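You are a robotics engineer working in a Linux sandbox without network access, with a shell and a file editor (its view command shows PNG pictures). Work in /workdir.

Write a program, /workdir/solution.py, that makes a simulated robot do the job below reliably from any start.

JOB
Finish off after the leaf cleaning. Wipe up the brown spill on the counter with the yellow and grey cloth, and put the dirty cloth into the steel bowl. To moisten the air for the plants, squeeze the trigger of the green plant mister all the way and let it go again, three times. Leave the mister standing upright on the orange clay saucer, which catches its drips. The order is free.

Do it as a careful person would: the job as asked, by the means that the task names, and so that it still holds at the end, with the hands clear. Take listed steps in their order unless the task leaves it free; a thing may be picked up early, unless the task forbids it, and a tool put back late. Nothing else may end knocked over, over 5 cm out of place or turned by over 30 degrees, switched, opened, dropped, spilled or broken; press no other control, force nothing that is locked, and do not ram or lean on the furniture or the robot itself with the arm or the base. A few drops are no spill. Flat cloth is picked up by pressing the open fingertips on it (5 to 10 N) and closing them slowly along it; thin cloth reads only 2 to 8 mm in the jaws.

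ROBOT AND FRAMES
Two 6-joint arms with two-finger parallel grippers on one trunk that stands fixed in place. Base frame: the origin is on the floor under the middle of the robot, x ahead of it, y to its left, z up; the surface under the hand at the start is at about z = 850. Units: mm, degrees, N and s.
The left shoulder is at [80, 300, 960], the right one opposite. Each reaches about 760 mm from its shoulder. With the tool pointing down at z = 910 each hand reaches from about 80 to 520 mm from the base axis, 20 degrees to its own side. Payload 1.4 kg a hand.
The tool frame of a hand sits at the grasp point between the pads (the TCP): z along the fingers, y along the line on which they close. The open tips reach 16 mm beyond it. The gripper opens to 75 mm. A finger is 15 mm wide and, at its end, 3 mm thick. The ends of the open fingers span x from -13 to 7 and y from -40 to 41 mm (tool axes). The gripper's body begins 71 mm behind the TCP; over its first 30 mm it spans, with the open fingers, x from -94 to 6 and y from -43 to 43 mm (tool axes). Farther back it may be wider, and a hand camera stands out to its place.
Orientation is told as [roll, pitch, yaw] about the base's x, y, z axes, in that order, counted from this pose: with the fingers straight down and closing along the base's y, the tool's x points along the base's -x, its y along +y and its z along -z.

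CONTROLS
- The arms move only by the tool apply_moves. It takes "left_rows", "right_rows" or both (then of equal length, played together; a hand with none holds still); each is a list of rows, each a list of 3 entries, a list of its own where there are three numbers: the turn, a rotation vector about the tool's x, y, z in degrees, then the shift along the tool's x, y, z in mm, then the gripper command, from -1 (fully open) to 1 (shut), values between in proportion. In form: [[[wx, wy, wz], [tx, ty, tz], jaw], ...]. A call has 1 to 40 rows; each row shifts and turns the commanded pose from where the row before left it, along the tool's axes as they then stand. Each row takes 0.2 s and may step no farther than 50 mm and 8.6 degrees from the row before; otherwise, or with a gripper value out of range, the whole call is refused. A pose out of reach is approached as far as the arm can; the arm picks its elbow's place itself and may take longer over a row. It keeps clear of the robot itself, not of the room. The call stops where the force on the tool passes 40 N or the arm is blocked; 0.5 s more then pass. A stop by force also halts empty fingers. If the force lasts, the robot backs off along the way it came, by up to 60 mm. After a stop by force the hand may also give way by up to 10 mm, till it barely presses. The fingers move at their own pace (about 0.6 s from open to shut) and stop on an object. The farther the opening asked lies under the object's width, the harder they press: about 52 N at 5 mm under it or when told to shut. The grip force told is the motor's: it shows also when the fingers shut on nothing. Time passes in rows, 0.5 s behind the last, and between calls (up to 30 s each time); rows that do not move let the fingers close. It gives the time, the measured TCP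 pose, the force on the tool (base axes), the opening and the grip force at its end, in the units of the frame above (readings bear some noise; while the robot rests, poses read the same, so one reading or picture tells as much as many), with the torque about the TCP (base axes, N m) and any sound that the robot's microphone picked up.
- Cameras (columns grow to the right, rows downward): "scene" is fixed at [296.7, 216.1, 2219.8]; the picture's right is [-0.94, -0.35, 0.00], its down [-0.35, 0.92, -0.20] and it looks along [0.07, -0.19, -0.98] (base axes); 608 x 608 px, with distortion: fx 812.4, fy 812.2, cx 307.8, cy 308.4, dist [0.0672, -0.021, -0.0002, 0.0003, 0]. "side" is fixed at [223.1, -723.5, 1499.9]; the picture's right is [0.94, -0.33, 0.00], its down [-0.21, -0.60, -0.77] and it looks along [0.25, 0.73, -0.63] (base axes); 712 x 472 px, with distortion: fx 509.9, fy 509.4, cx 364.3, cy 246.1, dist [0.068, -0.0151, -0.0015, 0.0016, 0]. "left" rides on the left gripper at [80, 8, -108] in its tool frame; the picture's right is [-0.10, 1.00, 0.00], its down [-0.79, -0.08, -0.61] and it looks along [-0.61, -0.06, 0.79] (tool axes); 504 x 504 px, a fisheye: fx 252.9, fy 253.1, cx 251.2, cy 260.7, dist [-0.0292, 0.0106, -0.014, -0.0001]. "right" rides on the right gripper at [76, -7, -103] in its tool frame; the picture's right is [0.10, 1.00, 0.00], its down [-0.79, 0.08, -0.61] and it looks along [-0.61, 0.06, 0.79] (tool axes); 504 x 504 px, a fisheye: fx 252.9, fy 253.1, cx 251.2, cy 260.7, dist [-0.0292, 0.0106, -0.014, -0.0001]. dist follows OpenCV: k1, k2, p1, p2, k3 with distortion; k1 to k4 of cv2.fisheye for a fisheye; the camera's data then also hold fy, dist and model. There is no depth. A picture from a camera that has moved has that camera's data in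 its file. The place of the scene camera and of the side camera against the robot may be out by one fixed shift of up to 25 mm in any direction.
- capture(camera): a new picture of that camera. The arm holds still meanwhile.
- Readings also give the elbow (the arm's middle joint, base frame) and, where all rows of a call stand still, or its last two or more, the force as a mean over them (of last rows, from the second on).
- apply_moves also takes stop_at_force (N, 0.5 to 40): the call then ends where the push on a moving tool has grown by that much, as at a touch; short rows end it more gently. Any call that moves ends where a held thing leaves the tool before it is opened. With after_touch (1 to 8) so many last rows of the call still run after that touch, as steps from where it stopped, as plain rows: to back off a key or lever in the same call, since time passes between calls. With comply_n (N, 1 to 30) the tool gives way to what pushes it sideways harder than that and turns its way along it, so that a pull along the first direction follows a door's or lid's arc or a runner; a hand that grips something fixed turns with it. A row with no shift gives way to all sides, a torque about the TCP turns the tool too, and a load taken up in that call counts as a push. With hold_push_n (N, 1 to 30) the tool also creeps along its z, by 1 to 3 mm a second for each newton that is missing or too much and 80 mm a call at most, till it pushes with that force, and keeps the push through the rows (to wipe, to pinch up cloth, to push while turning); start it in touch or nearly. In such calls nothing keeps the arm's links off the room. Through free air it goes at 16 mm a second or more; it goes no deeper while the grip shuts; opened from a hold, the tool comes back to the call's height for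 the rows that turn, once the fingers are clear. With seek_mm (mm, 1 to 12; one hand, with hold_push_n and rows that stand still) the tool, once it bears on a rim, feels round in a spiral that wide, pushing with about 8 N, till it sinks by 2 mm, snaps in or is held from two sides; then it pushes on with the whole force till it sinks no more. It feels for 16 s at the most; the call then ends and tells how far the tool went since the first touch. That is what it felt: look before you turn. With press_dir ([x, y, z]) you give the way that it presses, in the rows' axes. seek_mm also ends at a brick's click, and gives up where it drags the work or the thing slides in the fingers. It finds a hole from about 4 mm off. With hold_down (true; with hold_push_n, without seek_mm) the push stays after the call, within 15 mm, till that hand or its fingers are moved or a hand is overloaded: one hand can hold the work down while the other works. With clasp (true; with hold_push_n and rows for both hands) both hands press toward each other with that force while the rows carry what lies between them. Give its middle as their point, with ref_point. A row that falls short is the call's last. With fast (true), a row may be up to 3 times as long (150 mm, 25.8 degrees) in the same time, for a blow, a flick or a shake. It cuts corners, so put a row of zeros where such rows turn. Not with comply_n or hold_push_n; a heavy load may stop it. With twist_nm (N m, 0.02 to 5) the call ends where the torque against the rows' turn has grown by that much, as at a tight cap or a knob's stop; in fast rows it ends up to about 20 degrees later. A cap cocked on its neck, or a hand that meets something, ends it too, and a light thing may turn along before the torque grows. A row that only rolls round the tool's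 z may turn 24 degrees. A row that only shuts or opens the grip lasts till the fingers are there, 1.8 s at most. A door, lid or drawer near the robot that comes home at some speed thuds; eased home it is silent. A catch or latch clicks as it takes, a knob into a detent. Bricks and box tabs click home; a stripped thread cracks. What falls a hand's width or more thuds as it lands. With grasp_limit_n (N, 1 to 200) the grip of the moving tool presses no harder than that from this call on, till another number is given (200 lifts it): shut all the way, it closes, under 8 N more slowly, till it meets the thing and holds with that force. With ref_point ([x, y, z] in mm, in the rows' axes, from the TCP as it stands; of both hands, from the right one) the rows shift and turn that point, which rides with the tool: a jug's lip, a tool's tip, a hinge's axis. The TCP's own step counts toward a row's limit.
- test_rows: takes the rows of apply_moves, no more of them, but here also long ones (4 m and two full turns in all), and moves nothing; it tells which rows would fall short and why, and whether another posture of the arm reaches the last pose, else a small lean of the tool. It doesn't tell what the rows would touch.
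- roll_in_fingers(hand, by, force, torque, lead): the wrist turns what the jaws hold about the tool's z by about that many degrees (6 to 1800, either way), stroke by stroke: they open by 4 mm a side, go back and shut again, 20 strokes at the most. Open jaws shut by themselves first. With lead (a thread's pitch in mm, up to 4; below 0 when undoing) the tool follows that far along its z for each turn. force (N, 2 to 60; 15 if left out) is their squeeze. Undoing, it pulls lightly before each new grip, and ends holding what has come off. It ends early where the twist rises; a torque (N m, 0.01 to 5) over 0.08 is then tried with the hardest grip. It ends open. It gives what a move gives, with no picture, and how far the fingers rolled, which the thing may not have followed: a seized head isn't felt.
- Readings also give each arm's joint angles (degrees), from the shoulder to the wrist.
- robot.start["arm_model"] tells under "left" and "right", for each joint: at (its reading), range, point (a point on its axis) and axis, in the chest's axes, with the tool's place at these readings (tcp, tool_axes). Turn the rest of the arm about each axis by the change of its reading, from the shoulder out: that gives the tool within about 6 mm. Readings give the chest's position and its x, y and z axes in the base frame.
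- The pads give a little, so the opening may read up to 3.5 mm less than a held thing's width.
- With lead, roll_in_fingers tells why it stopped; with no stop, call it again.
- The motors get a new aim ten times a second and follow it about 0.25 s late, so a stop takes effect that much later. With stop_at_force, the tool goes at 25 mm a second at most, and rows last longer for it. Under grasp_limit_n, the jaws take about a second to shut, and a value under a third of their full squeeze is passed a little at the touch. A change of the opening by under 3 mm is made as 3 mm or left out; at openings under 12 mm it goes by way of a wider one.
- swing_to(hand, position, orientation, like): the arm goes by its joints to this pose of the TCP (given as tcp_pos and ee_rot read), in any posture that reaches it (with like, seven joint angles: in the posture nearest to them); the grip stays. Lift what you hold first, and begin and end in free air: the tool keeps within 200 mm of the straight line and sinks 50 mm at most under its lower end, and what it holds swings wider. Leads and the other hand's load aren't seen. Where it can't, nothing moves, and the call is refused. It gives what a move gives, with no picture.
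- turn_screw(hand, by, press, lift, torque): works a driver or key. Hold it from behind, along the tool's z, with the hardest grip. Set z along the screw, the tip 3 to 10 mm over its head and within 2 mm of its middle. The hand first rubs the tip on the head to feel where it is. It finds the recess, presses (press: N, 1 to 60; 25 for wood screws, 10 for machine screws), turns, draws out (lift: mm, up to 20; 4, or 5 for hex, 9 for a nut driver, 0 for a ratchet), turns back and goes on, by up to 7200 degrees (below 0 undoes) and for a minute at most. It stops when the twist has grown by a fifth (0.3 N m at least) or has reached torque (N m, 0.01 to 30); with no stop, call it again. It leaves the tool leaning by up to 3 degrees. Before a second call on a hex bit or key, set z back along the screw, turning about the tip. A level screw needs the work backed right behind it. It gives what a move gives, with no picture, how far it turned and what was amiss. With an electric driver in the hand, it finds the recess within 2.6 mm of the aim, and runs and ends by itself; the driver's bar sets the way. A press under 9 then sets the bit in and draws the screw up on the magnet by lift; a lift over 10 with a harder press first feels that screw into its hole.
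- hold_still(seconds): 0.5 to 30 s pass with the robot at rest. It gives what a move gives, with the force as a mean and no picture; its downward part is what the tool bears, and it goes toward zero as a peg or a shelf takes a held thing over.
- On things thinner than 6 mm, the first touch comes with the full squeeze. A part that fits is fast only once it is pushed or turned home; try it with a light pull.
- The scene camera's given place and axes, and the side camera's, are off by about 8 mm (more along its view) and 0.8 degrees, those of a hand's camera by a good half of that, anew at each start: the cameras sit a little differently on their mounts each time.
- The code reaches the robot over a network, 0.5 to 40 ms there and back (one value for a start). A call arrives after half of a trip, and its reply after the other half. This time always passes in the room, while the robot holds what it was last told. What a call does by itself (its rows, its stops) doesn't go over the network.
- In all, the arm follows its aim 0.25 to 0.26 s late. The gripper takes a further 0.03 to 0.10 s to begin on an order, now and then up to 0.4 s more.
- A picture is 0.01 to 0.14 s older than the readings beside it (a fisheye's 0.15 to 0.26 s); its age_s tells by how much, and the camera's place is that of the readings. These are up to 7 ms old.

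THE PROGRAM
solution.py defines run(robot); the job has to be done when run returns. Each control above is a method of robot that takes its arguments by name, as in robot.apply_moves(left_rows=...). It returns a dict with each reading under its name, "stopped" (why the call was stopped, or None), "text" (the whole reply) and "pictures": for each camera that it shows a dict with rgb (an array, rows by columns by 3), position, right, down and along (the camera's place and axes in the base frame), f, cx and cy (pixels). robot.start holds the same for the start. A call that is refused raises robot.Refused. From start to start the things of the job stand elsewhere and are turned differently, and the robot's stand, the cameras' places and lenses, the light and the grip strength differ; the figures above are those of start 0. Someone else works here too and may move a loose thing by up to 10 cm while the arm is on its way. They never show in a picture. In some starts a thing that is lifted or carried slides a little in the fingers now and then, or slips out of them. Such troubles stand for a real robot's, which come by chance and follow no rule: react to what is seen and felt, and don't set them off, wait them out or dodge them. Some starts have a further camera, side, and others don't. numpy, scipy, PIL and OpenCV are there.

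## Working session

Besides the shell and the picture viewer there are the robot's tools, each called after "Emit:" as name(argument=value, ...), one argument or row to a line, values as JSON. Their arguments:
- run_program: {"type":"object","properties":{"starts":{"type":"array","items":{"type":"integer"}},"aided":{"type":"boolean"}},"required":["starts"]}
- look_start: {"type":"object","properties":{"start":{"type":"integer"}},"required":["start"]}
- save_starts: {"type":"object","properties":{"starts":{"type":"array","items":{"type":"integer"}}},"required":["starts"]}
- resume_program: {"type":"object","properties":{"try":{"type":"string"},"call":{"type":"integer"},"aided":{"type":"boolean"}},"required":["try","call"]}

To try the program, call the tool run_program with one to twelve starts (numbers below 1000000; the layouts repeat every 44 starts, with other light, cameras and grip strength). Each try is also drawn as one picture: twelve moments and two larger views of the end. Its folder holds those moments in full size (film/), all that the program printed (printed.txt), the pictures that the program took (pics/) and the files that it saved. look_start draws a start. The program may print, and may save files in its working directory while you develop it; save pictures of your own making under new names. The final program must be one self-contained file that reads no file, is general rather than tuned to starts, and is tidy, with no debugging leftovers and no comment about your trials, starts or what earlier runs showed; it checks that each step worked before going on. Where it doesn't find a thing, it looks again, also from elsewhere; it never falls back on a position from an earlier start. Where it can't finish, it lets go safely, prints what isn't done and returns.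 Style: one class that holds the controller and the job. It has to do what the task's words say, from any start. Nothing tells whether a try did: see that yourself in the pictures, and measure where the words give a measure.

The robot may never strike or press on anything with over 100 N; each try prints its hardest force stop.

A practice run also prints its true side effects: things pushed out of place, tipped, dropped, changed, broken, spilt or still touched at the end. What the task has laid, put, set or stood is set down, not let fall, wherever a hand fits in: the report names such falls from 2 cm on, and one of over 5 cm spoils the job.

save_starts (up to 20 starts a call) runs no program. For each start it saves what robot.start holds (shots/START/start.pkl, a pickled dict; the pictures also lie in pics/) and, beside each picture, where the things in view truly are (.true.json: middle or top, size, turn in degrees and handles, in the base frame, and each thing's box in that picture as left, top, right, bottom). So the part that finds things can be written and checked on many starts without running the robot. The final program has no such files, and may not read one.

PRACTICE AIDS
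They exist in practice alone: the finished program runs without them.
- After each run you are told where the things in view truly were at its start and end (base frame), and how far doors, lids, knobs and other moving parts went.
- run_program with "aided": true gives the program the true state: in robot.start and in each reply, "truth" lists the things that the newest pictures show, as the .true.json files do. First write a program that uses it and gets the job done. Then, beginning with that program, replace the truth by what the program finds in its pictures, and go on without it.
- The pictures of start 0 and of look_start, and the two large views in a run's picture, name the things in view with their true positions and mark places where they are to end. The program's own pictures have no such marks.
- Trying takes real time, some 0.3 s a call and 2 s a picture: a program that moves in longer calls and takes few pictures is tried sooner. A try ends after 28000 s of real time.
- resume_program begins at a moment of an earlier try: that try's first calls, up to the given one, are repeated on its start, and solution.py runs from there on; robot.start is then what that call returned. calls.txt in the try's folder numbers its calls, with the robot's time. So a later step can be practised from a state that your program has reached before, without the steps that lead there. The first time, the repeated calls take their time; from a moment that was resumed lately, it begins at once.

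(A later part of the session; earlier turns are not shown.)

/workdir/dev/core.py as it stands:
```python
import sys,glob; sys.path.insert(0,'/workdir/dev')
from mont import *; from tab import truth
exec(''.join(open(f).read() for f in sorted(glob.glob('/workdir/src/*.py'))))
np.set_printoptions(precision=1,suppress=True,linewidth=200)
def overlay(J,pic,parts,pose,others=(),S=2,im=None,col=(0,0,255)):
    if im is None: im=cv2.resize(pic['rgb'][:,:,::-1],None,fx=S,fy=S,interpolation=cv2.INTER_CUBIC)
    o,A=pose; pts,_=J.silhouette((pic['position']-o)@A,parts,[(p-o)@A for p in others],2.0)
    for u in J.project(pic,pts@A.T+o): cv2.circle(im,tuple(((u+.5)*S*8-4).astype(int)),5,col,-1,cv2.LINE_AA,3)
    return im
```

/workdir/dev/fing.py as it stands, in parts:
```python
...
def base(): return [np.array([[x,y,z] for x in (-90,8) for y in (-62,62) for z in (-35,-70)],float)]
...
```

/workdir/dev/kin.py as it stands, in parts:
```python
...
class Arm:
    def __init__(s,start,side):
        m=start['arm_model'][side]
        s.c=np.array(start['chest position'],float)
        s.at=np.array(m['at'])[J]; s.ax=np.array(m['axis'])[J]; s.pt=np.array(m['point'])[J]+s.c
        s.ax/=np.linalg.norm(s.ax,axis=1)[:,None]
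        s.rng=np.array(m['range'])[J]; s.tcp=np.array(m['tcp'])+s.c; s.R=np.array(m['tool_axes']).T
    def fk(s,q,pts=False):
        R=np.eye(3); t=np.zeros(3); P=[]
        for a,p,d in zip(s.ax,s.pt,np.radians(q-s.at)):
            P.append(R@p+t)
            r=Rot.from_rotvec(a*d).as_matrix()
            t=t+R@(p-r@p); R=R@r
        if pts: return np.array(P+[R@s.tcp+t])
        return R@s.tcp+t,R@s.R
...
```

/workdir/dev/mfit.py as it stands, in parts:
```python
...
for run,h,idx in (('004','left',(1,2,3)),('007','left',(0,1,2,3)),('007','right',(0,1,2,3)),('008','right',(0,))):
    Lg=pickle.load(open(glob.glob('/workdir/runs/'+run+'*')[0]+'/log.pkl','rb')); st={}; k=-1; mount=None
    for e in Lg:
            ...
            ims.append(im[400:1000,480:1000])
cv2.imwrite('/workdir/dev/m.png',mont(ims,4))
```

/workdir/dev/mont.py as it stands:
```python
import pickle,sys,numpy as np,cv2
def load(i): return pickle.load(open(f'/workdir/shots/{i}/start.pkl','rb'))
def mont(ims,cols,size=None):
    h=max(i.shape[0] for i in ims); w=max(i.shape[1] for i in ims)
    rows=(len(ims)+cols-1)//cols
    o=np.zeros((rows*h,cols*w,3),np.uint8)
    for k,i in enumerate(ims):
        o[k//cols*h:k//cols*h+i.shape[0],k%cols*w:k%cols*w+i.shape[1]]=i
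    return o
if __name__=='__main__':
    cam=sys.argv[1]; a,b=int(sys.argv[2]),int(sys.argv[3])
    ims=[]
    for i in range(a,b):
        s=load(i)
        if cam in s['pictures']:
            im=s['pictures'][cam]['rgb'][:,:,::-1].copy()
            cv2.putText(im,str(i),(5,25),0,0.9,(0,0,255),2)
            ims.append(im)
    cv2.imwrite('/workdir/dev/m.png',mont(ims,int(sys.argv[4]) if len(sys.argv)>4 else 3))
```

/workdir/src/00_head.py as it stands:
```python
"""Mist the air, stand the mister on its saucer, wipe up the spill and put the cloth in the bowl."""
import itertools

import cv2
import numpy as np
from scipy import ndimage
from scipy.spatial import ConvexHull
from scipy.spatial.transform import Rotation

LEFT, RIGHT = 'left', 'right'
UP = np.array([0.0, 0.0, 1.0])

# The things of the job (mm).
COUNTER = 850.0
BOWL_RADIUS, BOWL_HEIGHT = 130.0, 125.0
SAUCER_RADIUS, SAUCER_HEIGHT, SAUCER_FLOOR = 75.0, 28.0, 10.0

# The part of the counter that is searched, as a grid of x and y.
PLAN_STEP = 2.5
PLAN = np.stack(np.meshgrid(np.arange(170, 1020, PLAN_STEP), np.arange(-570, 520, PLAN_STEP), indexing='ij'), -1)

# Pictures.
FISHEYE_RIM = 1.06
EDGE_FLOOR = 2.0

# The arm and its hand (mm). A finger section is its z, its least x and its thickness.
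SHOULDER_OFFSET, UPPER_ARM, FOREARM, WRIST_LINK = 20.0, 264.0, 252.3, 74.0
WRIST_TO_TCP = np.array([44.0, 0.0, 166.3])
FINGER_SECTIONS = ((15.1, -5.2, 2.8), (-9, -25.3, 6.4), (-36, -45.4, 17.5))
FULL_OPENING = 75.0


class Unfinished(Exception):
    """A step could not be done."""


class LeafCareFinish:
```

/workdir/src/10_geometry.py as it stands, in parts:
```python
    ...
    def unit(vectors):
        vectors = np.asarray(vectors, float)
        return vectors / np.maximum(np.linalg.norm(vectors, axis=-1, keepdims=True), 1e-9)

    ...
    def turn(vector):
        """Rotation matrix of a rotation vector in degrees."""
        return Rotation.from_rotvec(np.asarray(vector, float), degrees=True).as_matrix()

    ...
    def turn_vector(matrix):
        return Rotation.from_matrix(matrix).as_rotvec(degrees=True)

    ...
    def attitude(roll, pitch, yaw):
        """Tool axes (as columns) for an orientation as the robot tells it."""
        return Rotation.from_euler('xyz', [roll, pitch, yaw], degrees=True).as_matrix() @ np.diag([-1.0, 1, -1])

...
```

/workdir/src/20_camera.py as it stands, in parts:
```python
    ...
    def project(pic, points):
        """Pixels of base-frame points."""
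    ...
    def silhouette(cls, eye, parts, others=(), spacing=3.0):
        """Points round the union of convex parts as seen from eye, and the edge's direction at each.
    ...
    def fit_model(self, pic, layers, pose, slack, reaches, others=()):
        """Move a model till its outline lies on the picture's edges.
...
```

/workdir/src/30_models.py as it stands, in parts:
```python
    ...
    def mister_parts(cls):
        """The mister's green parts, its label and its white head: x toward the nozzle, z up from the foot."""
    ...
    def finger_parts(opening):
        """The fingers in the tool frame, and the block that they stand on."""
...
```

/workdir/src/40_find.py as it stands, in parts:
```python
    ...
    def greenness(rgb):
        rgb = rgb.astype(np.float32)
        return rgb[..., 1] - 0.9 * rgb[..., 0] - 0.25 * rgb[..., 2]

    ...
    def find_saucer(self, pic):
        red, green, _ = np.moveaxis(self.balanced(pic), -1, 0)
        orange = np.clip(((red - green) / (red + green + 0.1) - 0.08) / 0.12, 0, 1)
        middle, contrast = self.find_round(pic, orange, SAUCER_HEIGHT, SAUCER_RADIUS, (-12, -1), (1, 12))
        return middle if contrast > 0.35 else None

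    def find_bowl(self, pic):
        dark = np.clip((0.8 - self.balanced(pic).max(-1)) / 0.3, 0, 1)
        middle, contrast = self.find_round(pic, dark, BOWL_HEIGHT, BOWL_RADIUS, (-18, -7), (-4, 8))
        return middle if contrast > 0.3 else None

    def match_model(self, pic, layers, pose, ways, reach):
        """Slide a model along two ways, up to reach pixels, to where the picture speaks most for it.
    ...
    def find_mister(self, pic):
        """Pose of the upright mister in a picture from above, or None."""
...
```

```bash
cd /workdir; python - <<'E'
s=open('src/00_head.py').read()
s=s.replace('''FULL_OPENING = 75.0
''','''FULL_OPENING = 75.0
SOFTNESS = 1 / np.array([80e3, 80e3, 80e3, 10e3, 10e3, 10e3])
STICKING = np.radians([0.15, 0.5, 0.4, 0.45, 0.25, 0.15])
''')
s+='''    def __init__(self, robot):
        self.robot = robot
        self.readings = dict(robot.start)
        chest, chest_axes = np.array(robot.start['chest position']), np.array(robot.start['chest axes'])
        self.base, self.command, self.trim, self.load, self.opening = {}, {}, {}, {}, {}
        self.mount, self.mount_share = {}, {}
        for hand in (LEFT, RIGHT):
            points = chest + np.array(robot.start['arm_model'][hand]['point']) @ chest_axes
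            self.base[hand] = np.r_[points[0, :2], points[1, 2]]
            self.opening[hand] = FULL_OPENING
            self.load[hand] = self.mount_share[hand] = 0.0
            self.resync(hand)
        self.scene_error = np.zeros(3)
        self.bowl = self.saucer = self.mister = None
        self.squeezes = 0

'''
open('src/00_head.py','w').write(s)
E
cat > src/50_arm.py <<'E'
    # ------------------------------------------------------------ the arm's shape

    def joints(self, hand, pose):
        """A point on each joint's axis and the axes for a tool pose, and about how many mm the arm has to spare."""
        position, axes = pose
        ahead = axes[:, 2]
        wrist = position - axes @ WRIST_TO_TCP
        outward = self.unit((wrist - self.base[hand]) * [1, 1, 0])
        side = np.array([-outward[1], outward[0], 0])
        link = self.unit(ahead - side * (ahead @ side))
        shoulder, bend = self.base[hand] + SHOULDER_OFFSET * outward, wrist - WRIST_LINK * link
        span = np.linalg.norm(bend - shoulder)
        line = (bend - shoulder) / span
        part = (UPPER_ARM ** 2 - FOREARM ** 2 + span ** 2) / (2 * span)
        elbow = shoulder + part * line + np.sqrt(max(UPPER_ARM ** 2 - part ** 2, 0)) * np.cross(line, side)
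        forearm = self.unit(bend - elbow)
        nod = np.degrees(np.arctan2(np.cross(forearm, link) @ side, forearm @ link)) - 13.8
        sway = np.degrees(np.arcsin(np.clip(ahead @ side, -1, 1)))
        roll = np.degrees(np.arccos(np.clip(axes[:, 1] @ self.unit(side - ahead * (ahead @ side)), -1, 1)))
        spare = min(UPPER_ARM + FOREARM - span, (bend - shoulder) @ outward - 20, span - 150,
                    2 * (88 - abs(nod)), 2 * (80 - abs(sway)), 2 * (115 - roll))
        return (np.array([self.base[hand], shoulder, elbow, bend, wrist, wrist]),
                np.array([UP, side, side, side, np.cross(link, side), ahead]), spare)

    def jacobian(self, hand, pose):
        """The tool's shift (mm) and turn (radians) for a radian of each joint."""
        points, axes, _ = self.joints(hand, pose)
        return np.hstack([np.cross(axes, pose[0] - points), axes]).T

    def joint_way(self, hand, start, goal):
        """How far each joint turns between two poses near each other."""
        twist = np.r_[goal[0] - start[0], np.radians(self.turn_vector(goal[1] @ start[1].T))]
        weights = np.array([1, 1, 1, 200, 200, 200])
        jacobian = self.jacobian(hand, goal) * weights[:, None]
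        return np.linalg.solve(jacobian.T @ jacobian + 25 * np.eye(6), jacobian.T @ (twist * weights))

    def balls(self, hand, pose):
        """Middles and radii of balls that fill the arm and the hand, but for the ends of the fingers."""
        points, _, _ = self.joints(hand, pose)
        shares = np.linspace(0, 1, 9)[1:, None]
        arm = np.vstack([a + shares * (b - a) for a, b in zip(points[1:4], points[2:5])])
        return (np.vstack([arm, HAND_BALLS[:, :3] @ pose[1].T + pose[0]]),
                np.r_[np.full(len(arm), 33.0), HAND_BALLS[:, 3]])

    @staticmethod
    def from_post(points, foot, radius, low, high):
        """Distances from an upright cylinder."""
        beside = np.hypot(*(points - foot)[:, :2].T) - radius
        beyond = abs(points[:, 2] - foot[2] - (low + high) / 2) - (high - low) / 2
        return np.hypot(np.maximum(beside, 0), np.maximum(beyond, 0)) + np.minimum(np.maximum(beside, beyond), 0)

    def from_bowl(self, points):
        """Distances from the bowl's wall."""
        radius, height = np.hypot(*(points - self.bowl)[:, :2].T), points[:, 2] - COUNTER - BOWL_HEIGHT
        return np.where(height > 0, np.hypot(radius - BOWL_RADIUS, height),
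                        abs(np.hypot(radius, 0.95 * height) - BOWL_RADIUS))

    def room(self, hand, pose, with_mister=True):
        """How far the arm keeps from the counter and the things on it."""
        points, radii = self.balls(hand, pose)
        gaps = [np.where(points[:, 0] > 250, points[:, 2] - COUNTER, 500)]
        if self.bowl is not None:
            gaps.append(self.from_bowl(points))
        if self.saucer is not None:
            gaps.append(self.from_post(points, self.saucer, SAUCER_RADIUS, 0, SAUCER_HEIGHT))
        if self.mister is not None and with_mister:
            gaps += [self.from_post(points, self.mister[0], 33, 0, 150),
                     self.from_post(points, self.mister[0], 58, 150, 225)]
        return (np.min(gaps, axis=0) - radii).min()

    def between(self, poses, step, turn=7.0):
        """Poses along the straight lines through the given ones, without the first."""
        filled = []
        for (a, a_axes), (b, b_axes) in zip(poses, poses[1:]):
            vector = self.turn_vector(b_axes @ a_axes.T)
            count = int(max(1, np.ceil(np.linalg.norm(b - a) / step), np.ceil(np.linalg.norm(vector) / turn)))
            filled += [(a + (b - a) * k / count, self.turn(vector * k / count) @ a_axes) for k in range(1, count + 1)]
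        return filled

    def ease(self, hand, poses, with_mister=True, enough=30):
        """The least room along a path, in mm up to enough; the arm's limits count as a lack of room."""
        least = enough
        for pose in [poses[0], *self.between(poses, 25, 12)][::-1]:
            least = min(least, 10 + 2 * self.joints(hand, pose)[2], self.room(hand, pose, with_mister))
            if least < -30:
                break
        return least

    # ------------------------------------------------------------------- moving

    def pose(self, hand):
        return np.array(self.readings[hand + '_tcp_pos'], float), self.attitude(*self.readings[hand + '_ee_rot'])

    def resync(self, hand):
        """Take it that the hand is told to be where it is."""
        self.command[hand] = self.pose(hand)
        self.trim[hand] = np.zeros(6)

    def play(self, hand, commands, openings=None, **options):
        """Send the hand through these commanded poses, a row each; returns the last reply."""
        openings = [self.opening[hand]] * len(commands) if openings is None else openings
        rows = [[self.turn_vector(axes.T @ next_axes).tolist(), (axes.T @ (next_position - position)).tolist(),
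                 float(np.clip(1 - 2 * opening / FULL_OPENING, -1, 1))]
                for (position, axes), (next_position, next_axes), opening
                in zip([self.command[hand], *commands], commands, openings)]
        self.command[hand], self.opening[hand] = commands[-1], openings[-1]
        for first in range(0, len(rows), 40):
            reply = self.robot.apply_moves(**{hand + '_rows': rows[first:first + 40]}, **options)
            self.readings.update(reply)
            if reply['stopped'] or 'out of reach' in reply['text']:
                self.resync(hand)
                break
        return reply

    def aim(self, hand, pose, sliding=np.zeros(6)):
        """The command that brings the soft arm to a pose, against its load and its joints' friction."""
        jacobian = self.jacobian(hand, pose)
        twist = jacobian @ (self.trim[hand] + self.load[hand] * SOFTNESS * jacobian[2] + STICKING * sliding)
        return pose[0] + twist[:3], self.turn(np.degrees(twist[3:])) @ pose[1]

    def move(self, hand, *poses, step=40, **options):
        """Take the hand along straight lines through the poses."""
        path = [self.pose(hand), *self.between([self.pose(hand), *poses], 60, 20)]
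        sliding = np.clip(self.joint_way(hand, path[-2], path[-1]) / np.radians(0.15), -1, 1)
        commands = [self.command[hand], *(self.aim(hand, pose) for pose in path[1:-1]), self.aim(hand, path[-1], sliding)]
        return self.play(hand, self.between(commands, step), **options)

    def settle(self, hand, pose, within=1.5, tries=4, step=40):
        """Move to a pose and correct what is left; tells whether the hand is there."""
        for _ in range(tries):
            if self.move(hand, pose, step=step)['stopped']:
                return False
            if np.linalg.norm(self.pose(hand)[0] - pose[0]) < within:
                return True
            self.trim[hand] += 0.7 * np.clip(self.joint_way(hand, self.pose(hand), pose), -0.02, 0.02)
        return False

    def set_opening(self, hand, opening, rows=1, rest=0, **options):
        openings = [*np.linspace(self.opening[hand], opening, rows + 1)[1:], *[opening] * rest]
        return self.play(hand, [self.command[hand]] * len(openings), openings, **options)

    def look(self, camera):
        """A new picture, its camera's place corrected by what is known of its error."""
        reply = self.robot.capture(camera=camera)
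        self.readings.update(reply)
        pic = dict(reply['pictures'][camera])
        pic['position'] = np.array(pic['position'], float)
        if camera == 'scene':
            pic['position'] -= self.scene_error
        elif camera in (LEFT, RIGHT):
            self.correct_mount(camera, pic)
        return pic

    def correct_mount(self, hand, pic):
        """Place a hand's camera by the open fingers that it sees."""
        position, axes = self.pose(hand)
        camera_axes = np.array([pic['right'], pic['down'], pic['along']]).T
        if self.mount_share[hand] < 0.95 and self.readings[hand + '_opening'] > FULL_OPENING - 1.5:
            fingers, block = self.finger_parts(FULL_OPENING)
            layers = [(-pic['rgb'].mean(2), fingers), (None, block)]
            (origin, seen), share, _ = self.fit_model(pic, layers, (position, axes), [4, 4, 4, 0.4, 0.4, 0.4], [12, 6, 3, 2])
            if share > max(0.6, self.mount_share[hand]):
                self.mount[hand] = (seen.T @ (pic['position'] - origin), seen.T @ camera_axes)
                self.mount_share[hand] = share
        if hand in self.mount:
            pic['position'] = position + axes @ self.mount[hand][0]
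            pic['right'], pic['down'], pic['along'] = (axes @ self.mount[hand][1]).T

E
python - <<'E'
s=open('/workdir/src/00_head.py').read()
s=s.replace('''FULL_OPENING = 75.0
''','''FULL_OPENING = 75.0
HAND_BALLS = np.array(
    [(80, 0, -108, 24), (52, 0, -113, 12), (28, 0, -117, 12), (-44, 0, -122, 33), (-95, 0, -166, 38)]
    + [(x, y, -86, 15) for x in (-82, -57, -31, -6) for y in (-31, 0, 31)]
    + [(x, y, z, 12) for x, z in ((-3, -55), (-28, -55), (-53, -60), (-3, -30), (-28, -30)) for y in (-40, 0, 40)], float)
''',1)
open('/workdir/src/00_head.py','w').write(s)
E
cat > dev/t.py <<'E'
exec(open('/workdir/dev/core.py').read())
from kin import Arm,rpy
class Rb: start=load(0)
J=LeafCareFinish(Rb); A=Arm(Rb.start,'right'); rng=np.random.default_rng(0)
for k in range(6):
    q=A.at+rng.uniform(-25,25,6); pose=A.fk(q); P,ax,sp=J.joints('right',pose)
    d=np.radians([.3,-.2,.5,.1,.4,-.3]); 
    print(q,P[2]-A.fk(q,True)[2],round(sp,1),np.degrees(J.joint_way('right',pose,A.fk(q+np.degrees(d)))))
E
python dev/t.py
```

```text
[ -9.7  14.5  71.4  35.3 106.    4.2] [-0.  0.  0.] 63.9 [ 0.3 -0.2  0.5  0.1 -0.4 -0.3]
[-11.2  37.5  96.5  81.3 106.1 -41.3] [-0.1  0.   0. ] 13.6 [ 0.3 -0.2  0.5  0.1 -0.4 -0.3]
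[  1.3   2.7 105.8  43.3 108.5 -14.3] [-0. -0.  0.] 89.5 [ 0.3 -0.2  0.5  0.1 -0.4 -0.3]
[-26.5  22.1  70.8  40.7  98.8  -9.1] [-0.  0.  0.] 62.6 [ 0.3 -0.2  0.5  0.1 -0.4 -0.3]
[-10.8  20.2 119.2  83.5  99.6  -8.9] [-0.1  0.   0. ] 9.0 [ 0.3 -0.2  0.5  0.1 -0.4 -0.3]
[ -7.1  20.4  76.1  70.6  91.6 -25.9] [-0.1  0.   0. ] 34.9 [ 0.3 -0.2  0.5  0.1 -0.4 -0.3]
```

```bash
cd /workdir; cat > src/60_mister.py <<'E'
    # --------------------------------------------------------------- the mister

    def sight_mister(self, hand, search):
        """The mister's pose as the hand's camera shows it near its last known place, or None."""
        pic = self.look(hand)
        green = self.greenness(pic['rgb'])
        body, label, head = self.mister_parts()
        guess = self.mister
        if search:
            evidence = np.clip(green / np.percentile(pic['rgb'][..., 1], 80) / 0.06 - 1.3, -1, 1).astype(np.float32)
            ahead = self.unit((guess[0] - pic['position']) * [1, 1, 0])
            ways = np.array([np.cross(UP, ahead), UP])
            for reach, depths in ((70, (-40, -20, 0, 20, 40)), (12, (-10, 0, 10))):
                guess = max((self.match_model(pic, [(None, label), (evidence, body)], (guess[0] + depth * ahead, guess[1]),
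                                              ways, reach) for depth in depths), key=lambda match: match[0])[2]
        position, axes = self.pose(hand)
        hidden = [part @ axes.T + position for part in sum(self.finger_parts(self.readings[hand + '_opening']), [])]
        middle = np.array([0, 0, 150.0])
        layers = [(green, [part - middle for part in body]), (None, [part - middle for part in label + head])]
        (origin, axes), share, strength = self.fit_model(
            pic, layers, (guess[0] + guess[1] @ middle, guess[1]), [15, 15, 15, 5, 5, 3], [16, 10, 6, 3, 2], hidden)
        self.dbg = (pic, share, strength, (origin - axes @ middle, axes), hidden)
        return (origin - axes @ middle, axes) if share > 0.6 else None

    def grip_on(self, mister, yaw, place, back=0.0):
        """Tool pose for a level grip; place is toward the nozzle, over the foot and past the mister's axis."""
        foot, axes = mister
        tool = axes @ self.attitude(0, -90, yaw)
        return foot + axes @ [place[0], 0, place[1]] + (place[2] - back) * tool[:, 2], tool

E
cat > dev/dbg.py <<'E'

import pickle
np.set_printoptions(precision=1,suppress=True,linewidth=200)
class Spy:
    def __init__(s,robot):
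        s.r=robot; s.start=robot.start; s.Refused=robot.Refused; s.T={}; s.n=0; s.tr(robot.start); s.log=[]
    def tr(s,r):
        for t in r.get('truth',[]): s.T[t['name']]=t
    def __getattr__(s,k):
        f=getattr(s.r,k)
        def g(**kw):
            r=f(**kw); s.n+=1; s.tr(r); s.log.append((k,kw,r))
            extra=[l[:100] for l in r.get('text','').split('\n') if l.startswith(('heard','stopped')) or 'out of reach' in l]
            if extra or r.get('stopped'): print('   #%d'%s.n,r.get('stopped'),extra)
            return r
        return g
    def mis(s):
        m=s.T['plant mister']; return 'true %s tilt %s trig %s'%(m['centre'],m['tilt'],s.T['trigger of the mister']['now'])
    def save(s): pickle.dump(s.log,open('log.pkl','wb'))
def draw(J,name):
    pic,share,strength,(o,A),hidden=J.dbg; G,Lb,W=J.mister_parts(); S=2
    im=cv2.resize(pic['rgb'][:,:,::-1],None,fx=S,fy=S,interpolation=cv2.INTER_CUBIC)
    for parts,oth,O,B,col in ((G+Lb+W,[(p-o)@A for p in hidden],o,A,(0,0,255)),(hidden[:4],[],np.zeros(3),np.eye(3),(255,255,0))):
        pts,_=J.silhouette((pic['position']-O)@B,parts,oth,2.5)
        for u in J.project(pic,pts@B.T+O): cv2.circle(im,tuple(((u+.5)*S*8-4).astype(int)),6,col,-1,cv2.LINE_AA,3)
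    cv2.imwrite('fit_%s.png'%name,im[:800,250:750])
E
cat > dev/e.py <<'E'
def run(robot):
    S=Spy(robot); J=LeafCareFinish(S); h=RIGHT; k=[0]
    def see(search,tag=''):
        m=J.sight_mister(h,search); k[0]+=1; draw(J,'%02d'%k[0]); P,R=J.pose(h); o,A=J.dbg[3]
        print(k[0],tag,'share %.2f'%J.dbg[1],'foot',o,'rot',J.turn_vector(A@J.turn(-90*UP)),'TCP in mister',A.T@(P-o),'op',J.readings[h+'_opening'],J.readings[h+'_gripper_force'],S.mis())
        if m is not None: J.mister=m
    def servo(place,backs,axes):
        for b in backs:
            g=J.grip_on(J.mister,-90,place,b); t=J.grip_on(J.mister,-90,place,0)[0]-b*axes[:,2]; n=S.n
            ok=J.settle(h,(t,axes),step=15); print('   settle',ok,S.n-n,J.pose(h)[0]-t,J.turn_vector(J.pose(h)[1]@axes.T))
            see(False,'b%d'%b)
    try:
        for hand,sg in ((LEFT,1),(RIGHT,-1)):
            P,R=J.pose(hand); J.move(hand,(np.r_[P[:2],max(P[2],1003)],R),(np.array([310,sg*400,1080.]),J.attitude(0,-55,0)))
        p=J.look('scene'); J.bowl=J.find_bowl(p); J.saucer=J.find_saucer(p); J.mister=J.find_mister(p)
        g=J.grip_on(J.mister,-90,(15,157,3),130)
        path=[(g[0]+[-60,0,110],g[1]),g]; print('ease',J.ease(h,[J.pose(h)]+path))
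        J.move(h,*path); see(True); print(J.mount_share,J.mount[h][0])
        axes=J.grip_on(J.mister,-90,(15,157,3))[1]
        servo((15,157,3),(60,28),axes)
        for place,lim in (((15,157,3),200),((15,157,3),25),((15,160,3),200),((15,154,3),200)):
            servo(place,(0,),axes)
            J.set_opening(h,30,4,4,grasp_limit_n=lim); see(False,'SQ %s %s'%(place,lim))
            J.set_opening(h,75,3,3,grasp_limit_n=200); see(False,'open')
        servo((15,157,3),(45,),axes); J.set_opening(h,46)
        servo((0,158,3),(40,0),axes)
        J.set_opening(h,0,3,3); see(False,'held')
        P,R=J.pose(h)
        for w in (1,2,3):
            J.load[h]=w; J.move(h,(P,R)); print('load',w,J.pose(h)[0]-P,J.turn_vector(J.pose(h)[1]@R.T),J.readings[h+'_wrist_force'])
        t=(P+[0,0,30],R); J.move(h,t,step=8); print('up',J.pose(h)[0]-t[0],np.degrees(J.joint_way(h,J.pose(h),t)),J.readings[h+'_wrist_force'],np.degrees(3*SOFTNESS*J.jacobian(h,t)[2]))
        print(J.settle(h,t,tries=6),np.degrees(J.trim[h])); see(False,'lifted')
        J.settle(h,(P,R),step=6); 
        J.load[h]=0; J.trim[h]*=0; J.move(h,(P,R),step=8); print('down',J.pose(h)[0]-P); see(False,'down')
        J.set_opening(h,46,3,2); print('open',J.pose(h)[0]-P); see(False,'released')
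    finally: S.save()
E
cat > dev/b.sh <<'E'
#!/bin/sh
cd /workdir; cat src/[0-8]*.py dev/dbg.py ${1:-dev/e.py} > solution.py; python -m py_compile solution.py
E
chmod +x dev/b.sh; dev/b.sh
```

```text
(no output)
```

Emit:
run_program(
  starts=[5],
  aided=true,
)

```text
start 5: the program ran to its end; ended at 66 s after 71 calls; force stops 0; side effects: mister/cap is still touched; mister trigger is still touched; picture: runs/009_start5/film.png
truly, at the start (base frame, mm): microfibre cloth middle [457.0, 140.0, 856.0], its own corners [[582.0, 62.0, 853.0], [598.0, 129.0, 858.0], [346.0, 79.0, 859.0], [323.0, 67.0, 854.0]], 57% lying open; steel mixing bowl middle [419.0, -259.0, 912.0], turned -177.0 degrees; trigger of the mister middle [660.0, 29.0, 1030.0], turned to -0.0 degrees (shut 0.0, open 20.0); plant mister middle [660.0, -10.0, 931.0], turned -90.0 degrees; plant saucer middle [725.0, -223.0, 864.0], turned -51.0 degrees; mid-height leaf at the front of the middle plant middle [543.0, 401.0, 1011.0], turned to 0.0 degrees (shut 0.0, open 55.0); low leaf at the front right of the left plant middle [380.0, 559.0, 952.0], turned to 0.5 degrees (shut 0.0, open 55.0); dark leaf of the left plant middle [501.0, 513.0, 1040.0], turned to 0.8 degrees (shut 0.0, open 55.0); largest low leaf at the front of the middle plant middle [560.0, 436.0, 988.0], turned to 0.0 degrees (shut 0.0, open 55.0); wilted leaf middle [608.0, 370.0, 975.0], turned -90.0 degrees; mid-height leaf at the front right of the left pla middle [439.0, 581.0, 1027.0], turned to 0.0 degrees (shut 0.0, open 55.0); high leaf at the front of the middle plant middle [569.0, 471.0, 1029.0], turned to 0.1 degrees (shut 0.0, open 55.0); stalk of the mid-height leaf at the front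 of the m middle [595.0, 429.0, 1003.0], turned to 0.1 degrees (shut 0.0, open -45.0); second largest low leaf at the front of the middle middle [578.0, 463.0, 982.0], turned to -0.0 degrees (shut 0.0, open 55.0); mid-height leaf at the front right of the middle p middle [624.0, 360.0, 1004.0], turned to 0.3 degrees (shut 0.0, open 55.0); stalk of the largest low leaf at the front of the  middle [602.0, 438.0, 979.0], turned to 0.0 degrees (shut 0.0, open -45.0)
truly, at the end (base frame, mm): microfibre cloth middle [457.0, 140.0, 856.0], its own corners [[582.0, 62.0, 853.0], [598.0, 129.0, 858.0], [346.0, 79.0, 859.0], [323.0, 67.0, 854.0]], 57% lying open; steel mixing bowl middle [419.0, -259.0, 912.0], turned -177.0 degrees; trigger of the mister middle [652.0, 24.0, 1030.0], turned to -0.0 degrees (shut 0.0, open 20.0); plant mister middle [661.0, -16.0, 931.0], turned -78.0 degrees; plant saucer middle [725.0, -223.0, 864.0], turned -51.0 degrees; spray head of the mister middle [659.0, -7.0, 967.0], turned -78.0 degrees; low leaf at the front right of the back plant middle [720.0, 158.0, 923.0], turned to 0.0 degrees (shut 0.0, open 55.0); mid-height leaf at the front right of the back pla middle [762.0, 171.0, 1027.0], turned to 0.1 degrees (shut 0.0, open 55.0); low leaf at the front right of the left plant middle [380.0, 559.0, 952.0], turned to 0.5 degrees (shut 0.0, open 55.0); stalk of the low leaf at the front right of the ba middle [758.0, 180.0, 977.0], turned to -0.0 degrees (shut 0.0, open -45.0); dark leaf of the left plant middle [501.0, 513.0, 1040.0], turned to 0.8 degrees (shut 0.0, open 55.0); mid-height leaf at the front right of the left pla middle [439.0, 581.0, 1027.0], turned to 0.0 degrees (shut 0.0, open 55.0); larger mid-height leaf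 at the right of the back pl middle [856.0, 114.0, 1005.0], turned to 0.5 degrees (shut 0.0, open 55.0); smaller high leaf at the right of the back plant middle [800.0, 153.0, 1112.0], turned to 0.1 degrees (shut 0.0, open 55.0); smaller high leaf at the front of the left plant middle [386.0, 633.0, 1077.0], turned to 0.1 degrees (shut 0.0, open 55.0); larger high leaf at the right of the back plant middle [826.0, 155.0, 1074.0], turned to 0.0 degrees (shut 0.0, open 55.0)
truly, parts that move: trigger of the mister turns from 0 (shut) to 20 (open) degrees: -0 at the start, -0 to 20 on the way, -0 at the end; mid-height leaf at the front of the middle plant turns from 0 (shut) to 55 (open) degrees: 0 at the start, 0 to 0 on the way, 0 at the end; low leaf at the front right of the left plant turns from 0 (shut) to 55 (open) degrees: 0.5 at the start, 0.5 to 0.5 on the way, 0.5 at the end; dark leaf of the left plant turns from 0 (shut) to 55 (open) degrees: 0.8 at the start, 0.8 to 0.8 on the way, 0.8 at the end; largest low leaf at the front of the middle plant turns from 0 (shut) to 55 (open) degrees: 0 at the start, 0 to 0 on the way, 0 at the end; mid-height leaf at the front right of the left pla turns from 0 (shut) to 55 (open) degrees: 0 at the start, 0 to 0 on the way, 0 at the end; high leaf at the front of the middle plant turns from 0 (shut) to 55 (open) degrees: 0.1 at the start, 0.1 to 0.1 on the way, 0.1 at the end; stalk of the mid-height leaf at the front of the m turns from 0 (shut) to -45 (open) degrees: 0.1 at the start, 0.1 to 0.1 on the way, 0.1 at the end
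ard: click']
11 SQ (15, 160, 3) 200 share 0.95 foot [670.4 -17.  844.9] rot [-1.   0.8  9.2] TCP in mister [ 11.4  -0.7 158.4] op 52.2 56.6 true [661.0, -11.0, 932.0] tilt 1 trig 20.0
12 open share 0.95 foot [672.2 -27.6 844.3] rot [-2.5  0.3 10. ] TCP in mister [ 18.4  -2.  160.4] op 75.0 0.1 true [662.0, -19.0, 931.0] tilt 0 trig -0.0
   settle False 4 [-0.4  0.7  4.7] [ 0.4 -0.7 -0. ]
13 b0 share 0.93 foot [672.5 -27.3 844.1] rot [-2.4  0.2 10.8] TCP in mister [ 15.4  -2.9 158.9] op 75.0 0.2 true [662.0, -19.0, 931.0] tilt 0 trig -0.0
   #37 None ['heard: click']
14 SQ (15, 154, 3) 200 share 0.96 foot [671.3 -22.3 843.8] rot [-1.7  0.8 10.7] TCP in mister [ 11.2  -2.2 158.1] op 52.2 57.0 true [662.0, -15.0, 931.0] tilt 1 trig 20.0
15 open share 0.94 foot [672.2 -26.4 843.4] rot [-2.5  0.5 11.4] TCP in mister [ 14.1  -2.5 158.8] op 75.0 0.0 true [663.0, -18.0, 931.0] tilt 0 trig -0.0
   settle True 3 [ 0.5 -0.2 -0.3] [-0.  -0.2 -0.1]
16 b45 share 1.00 foot [670.6 -25.3 842.2] rot [-2.5  1.4 15.2] TCP in mister [ 24.8  39.8 157.9] op 75.0 0.0 true [663.0, -18.0, 931.0] tilt 0 trig -0.0
   settle True 2 [0.2 0.7 0.5] [-0.  -0.1  0.1]
17 b40 share 0.99 foot [671.2 -27.1 841.8] rot [-2.4  1.3 13.2] TCP in mister [ 12.1  35.9 158.9] op 46.0 0.1 true [663.0, -18.0, 931.0] tilt 0 trig -0.0
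   settle False 4 [-1.  -0.1 -3. ] [-0.1  0.2  0.2]
18 b0 share 0.91 foot [671.5 -25.5 842.3] rot [-2.9  1.  12.2] TCP in mister [ -2.7  -2.4 154.4] op 46.0 0.1 true [662.0, -17.0, 931.0] tilt 0 trig -0.0
19 held share 0.98 foot [671.  -24.8 842.9] rot [-2.   0.5 10.5] TCP in mister [ -0.8  -4.1 153.6] op 28.2 56.8 true [661.0, -18.0, 931.0] tilt 0 trig -0.0
load 1 [ 0.5 -1.1  0.6] [-0.  -0.1 -0.1] [-2.2, 0.3, -3.1]
load 2 [ 0.7 -0.9  0.7] [ 0.1 -0.1  0. ] [1.4, 0.7, -1.2]
load 3 [ 0.5 -0.5  1.3] [ 0.  -0.1  0. ] [-4.8, -3.4, -2.6]
up [  2.5   1.3 -12.8] [ 0.  -1.5  0.8 -0.6 -0.  -0.3] [1.1, -0.1, -5.3] [ 0.  -1.4 -1.  -3.7 -0.  -0. ]
True [ 0.  -0.7  0.3 -0.2 -0.1 -0.1]
20 lifted share 0.22 foot [681.8 -19.9 848.8] rot [-1.3 -2.1 11.8] TCP in mister [ -2.3  -1.1 176.7] op 28.2 57.1 true [662.0, -17.0, 958.0] tilt 0 trig -0.0
down [-0.5  0.7  0.1]
21 down share 0.98 foot [670.4 -24.7 843. ] rot [-2.2  0.5 10. ] TCP in mister [ -0.7  -4.1 153.7] op 28.2 57.0 true [661.0, -17.0, 931.0] tilt 0 trig -0.0
open [-0.5  0.5 -0.4]
22 released share 0.97 foot [671. -25. 843.] rot [-3.2  0.  10.2] TCP in mister [ -3.2  -4.6 153.1] op 46.0 0.1 true [661.0, -16.0, 931.0] tilt 1 trig -0.0
```

```bash
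cd /workdir; head -32 runs/009*/printed.txt; ls runs/009*; cat > dev/fits.py <<'E'
import cv2,glob,sys
sys.path.insert(0,'/workdir/dev'); from mont import mont
# fits.py RUN idx,idx.. [scale] [cols]
d=glob.glob('/workdir/runs/'+sys.argv[1]+'*')[0]; sc=float(sys.argv[3]) if len(sys.argv)>3 else 0.7
ims=[]
for k in sys.argv[2].split(','):
    im=cv2.resize(cv2.imread(glob.glob(d+'/**/fit_%02d.png'%int(k),recursive=True)[0]),None,fx=sc,fy=sc,interpolation=cv2.INTER_AREA); cv2.putText(im,k,(5,25),0,0.8,(0,0,255),2); ims.append(im)
cv2.imwrite('/workdir/dev/m.png',mont(ims,int(sys.argv[4]) if len(sys.argv)>4 else len(ims)))
E
python dev/fits.py 009 1,4,5,19
```

```text
ease 30
1  share 0.97 foot [671.6 -19.6 835.6] rot [-2.8  1.   0.2] TCP in mister [ 16.7 110.5 170.8] op 75.0 0.0 true [660.0, -10.0, 931.0] tilt 0 trig -0.0
{'left': 0.0, 'right': np.float64(1.0)} [  82.4  -10.3 -110.7]
   settle True 2 [-1.3  0.1 -0.2] [ 0.1 -0.  -0. ]
2 b60 share 0.96 foot [669.2 -17.8 840.1] rot [-2.7  1.1 -0.9] TCP in mister [ 12.9  56.2 152.2] op 75.0 0.0 true [660.0, -10.0, 931.0] tilt 0 trig -0.0
   settle True 1 [-0.4  0.8  0.5] [ 0.2 -0.2 -0.1]
3 b28 share 1.00 foot [670.8 -19.7 841.1] rot [-2.7  0.9 -1.4] TCP in mister [ 16.8  26.8 156.6] op 75.0 0.0 true [660.0, -10.0, 931.0] tilt 0 trig -0.0
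   settle True 1 [-0.1 -0.6 -1.3] [-0.1  0.2 -0.2]
4 b0 share 0.95 foot [671.8 -23.  841.6] rot [-3.1  1.7  1.3] TCP in mister [ 16.6  -0.8 155.4] op 75.0 0.0 true [662.0, -14.0, 931.0] tilt 0 trig -0.0
   #13 None ['heard: click']
5 SQ (15, 157, 3) 200 share 0.92 foot [670.  -13.1 844.5] rot [-1.2  1.3 -0.1] TCP in mister [ 10.9  -3.7 151.9] op 51.5 55.5 true [662.0, -6.0, 932.0] tilt 1 trig 20.0
6 open share 0.93 foot [672.5 -20.1 843.8] rot [-2.5  0.3  6.3] TCP in mister [ 14.7  -6.1 152. ] op 75.0 0.0 true [662.0, -12.0, 931.0] tilt 0 trig -0.0
   settle False 4 [ 0.1 -0.6 -2. ] [-0.2  0.3 -0. ]
7 b0 share 0.96 foot [671.9 -19.9 844.2] rot [-2.5  0.2  7.8] TCP in mister [ 14.   -4.3 154.6] op 75.0 0.0 true [662.0, -12.0, 931.0] tilt 0 trig -0.0
   #22 None ['heard: click']
8 SQ (15, 157, 3) 25 share 0.94 foot [670.5 -12.7 845.1] rot [-0.8  0.6  7.9] TCP in mister [ 10.4  -3.8 153.8] op 52.2 20.9 true [662.0, -8.0, 932.0] tilt 2 trig 20.0
9 open share 0.93 foot [670.8 -24.3 844.3] rot [-2.5  0.5 10.1] TCP in mister [ 17.8  -5.9 155.9] op 75.0 0.3 true [662.0, -17.0, 931.0] tilt 0 trig -0.0
   settle True 1 [-0.8  0.5 -0.8] [ 0.1 -0.3  0.1]
10 b0 share 0.94 foot [671.2 -25.4 843.9] rot [-2.4  0.6 10.4] TCP in mister [ 17.1  -2.  159.6] op 75.0 0.1 true [662.0, -17.0, 931.0] tilt 0 trig -0.0
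   #28 None ['heard: click']
11 SQ (15, 160, 3) 200 share 0.95 foot [670.4 -17.  844.9] rot [-1.   0.8  9.2] TCP in mister [ 11.4  -0.7 158.4] op 52.2 56.6 true [661.0, -11.0, 932.0] tilt 1 trig 20.0
12 open share 0.95 foot [672.2 -27.6 844.3] rot [-2.5  0.3 10. ] TCP in mister [ 18.4  -2.  160.4] op 75.0 0.1 true [662.0, -19.0, 931.0] tilt 0 trig -0.0
   settle False 4 [-0.4  0.7  4.7] [ 0.4 -0.7 -0. ]
13 b0 share 0.93 foot [672.5 -27.3 844.1] rot [-2.4  0.2 10.8] TCP in mister [ 15.4  -2.9 158.9] op 75.0 0.2 true [662.0, -19.0, 931.0] tilt 0 trig -0.0
   #37 None ['heard: click']
14 SQ (15, 154, 3) 200 share 0.96 foot [671.3 -22.3 843.8] rot [-1.7  0.8 10.7] TCP in mister [ 11.2  -2.2 158.1] op 52.2 57.0 true [662.0, -15.0, 931.0] tilt 1 trig 20.0
15 open share 0.94 foot [672.2 -26.4 843.4] rot [-2.5  0.5 11.4] TCP in mister [ 14.1  -2.5 158.8] op 75.0 0.0 true [663.0, -18.0, 931.0] tilt 0 trig -0.0
   settle True 3 [ 0.5 -0.2 -0.3] [-0.  -0.2 -0.1]
16 b45 share 1.00 foot [670.6 -25.3 842.2] rot [-2.5  1.4 15.2] TCP in mister [ 24.8  39.8 157.9] op 75.0 0.0 true [663.0, -18.0, 931.0] tilt 0 trig -0.0
   settle True 2 [0.2 0.7 0.5] [-0.  -0.1  0.1]
17 b40 share 0.99 foot [671.2 -27.1 841.8] rot [-2.4  1.3 13.2] TCP in mister [ 12.1  35.9 158.9] op 46.0 0.1 true [663.0, -18.0, 931.0] tilt 0 trig -0.0
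   settle False 4 [-1.  -0.1 -3. ] [-0.1  0.2  0.2]
calls.txt
film
film.png
fit_01.png
fit_02.png
fit_03.png
fit_04.png
fit_05.png
fit_06.png
fit_07.png
fit_08.png
fit_09.png
fit_10.png
fit_11.png
fit_12.png
fit_13.png
fit_14.png
fit_15.png
fit_16.png
fit_17.png
fit_18.png
fit_19.png
fit_20.png
fit_21.png
fit_22.png
log.pkl
pics
printed.txt
solution.py
```

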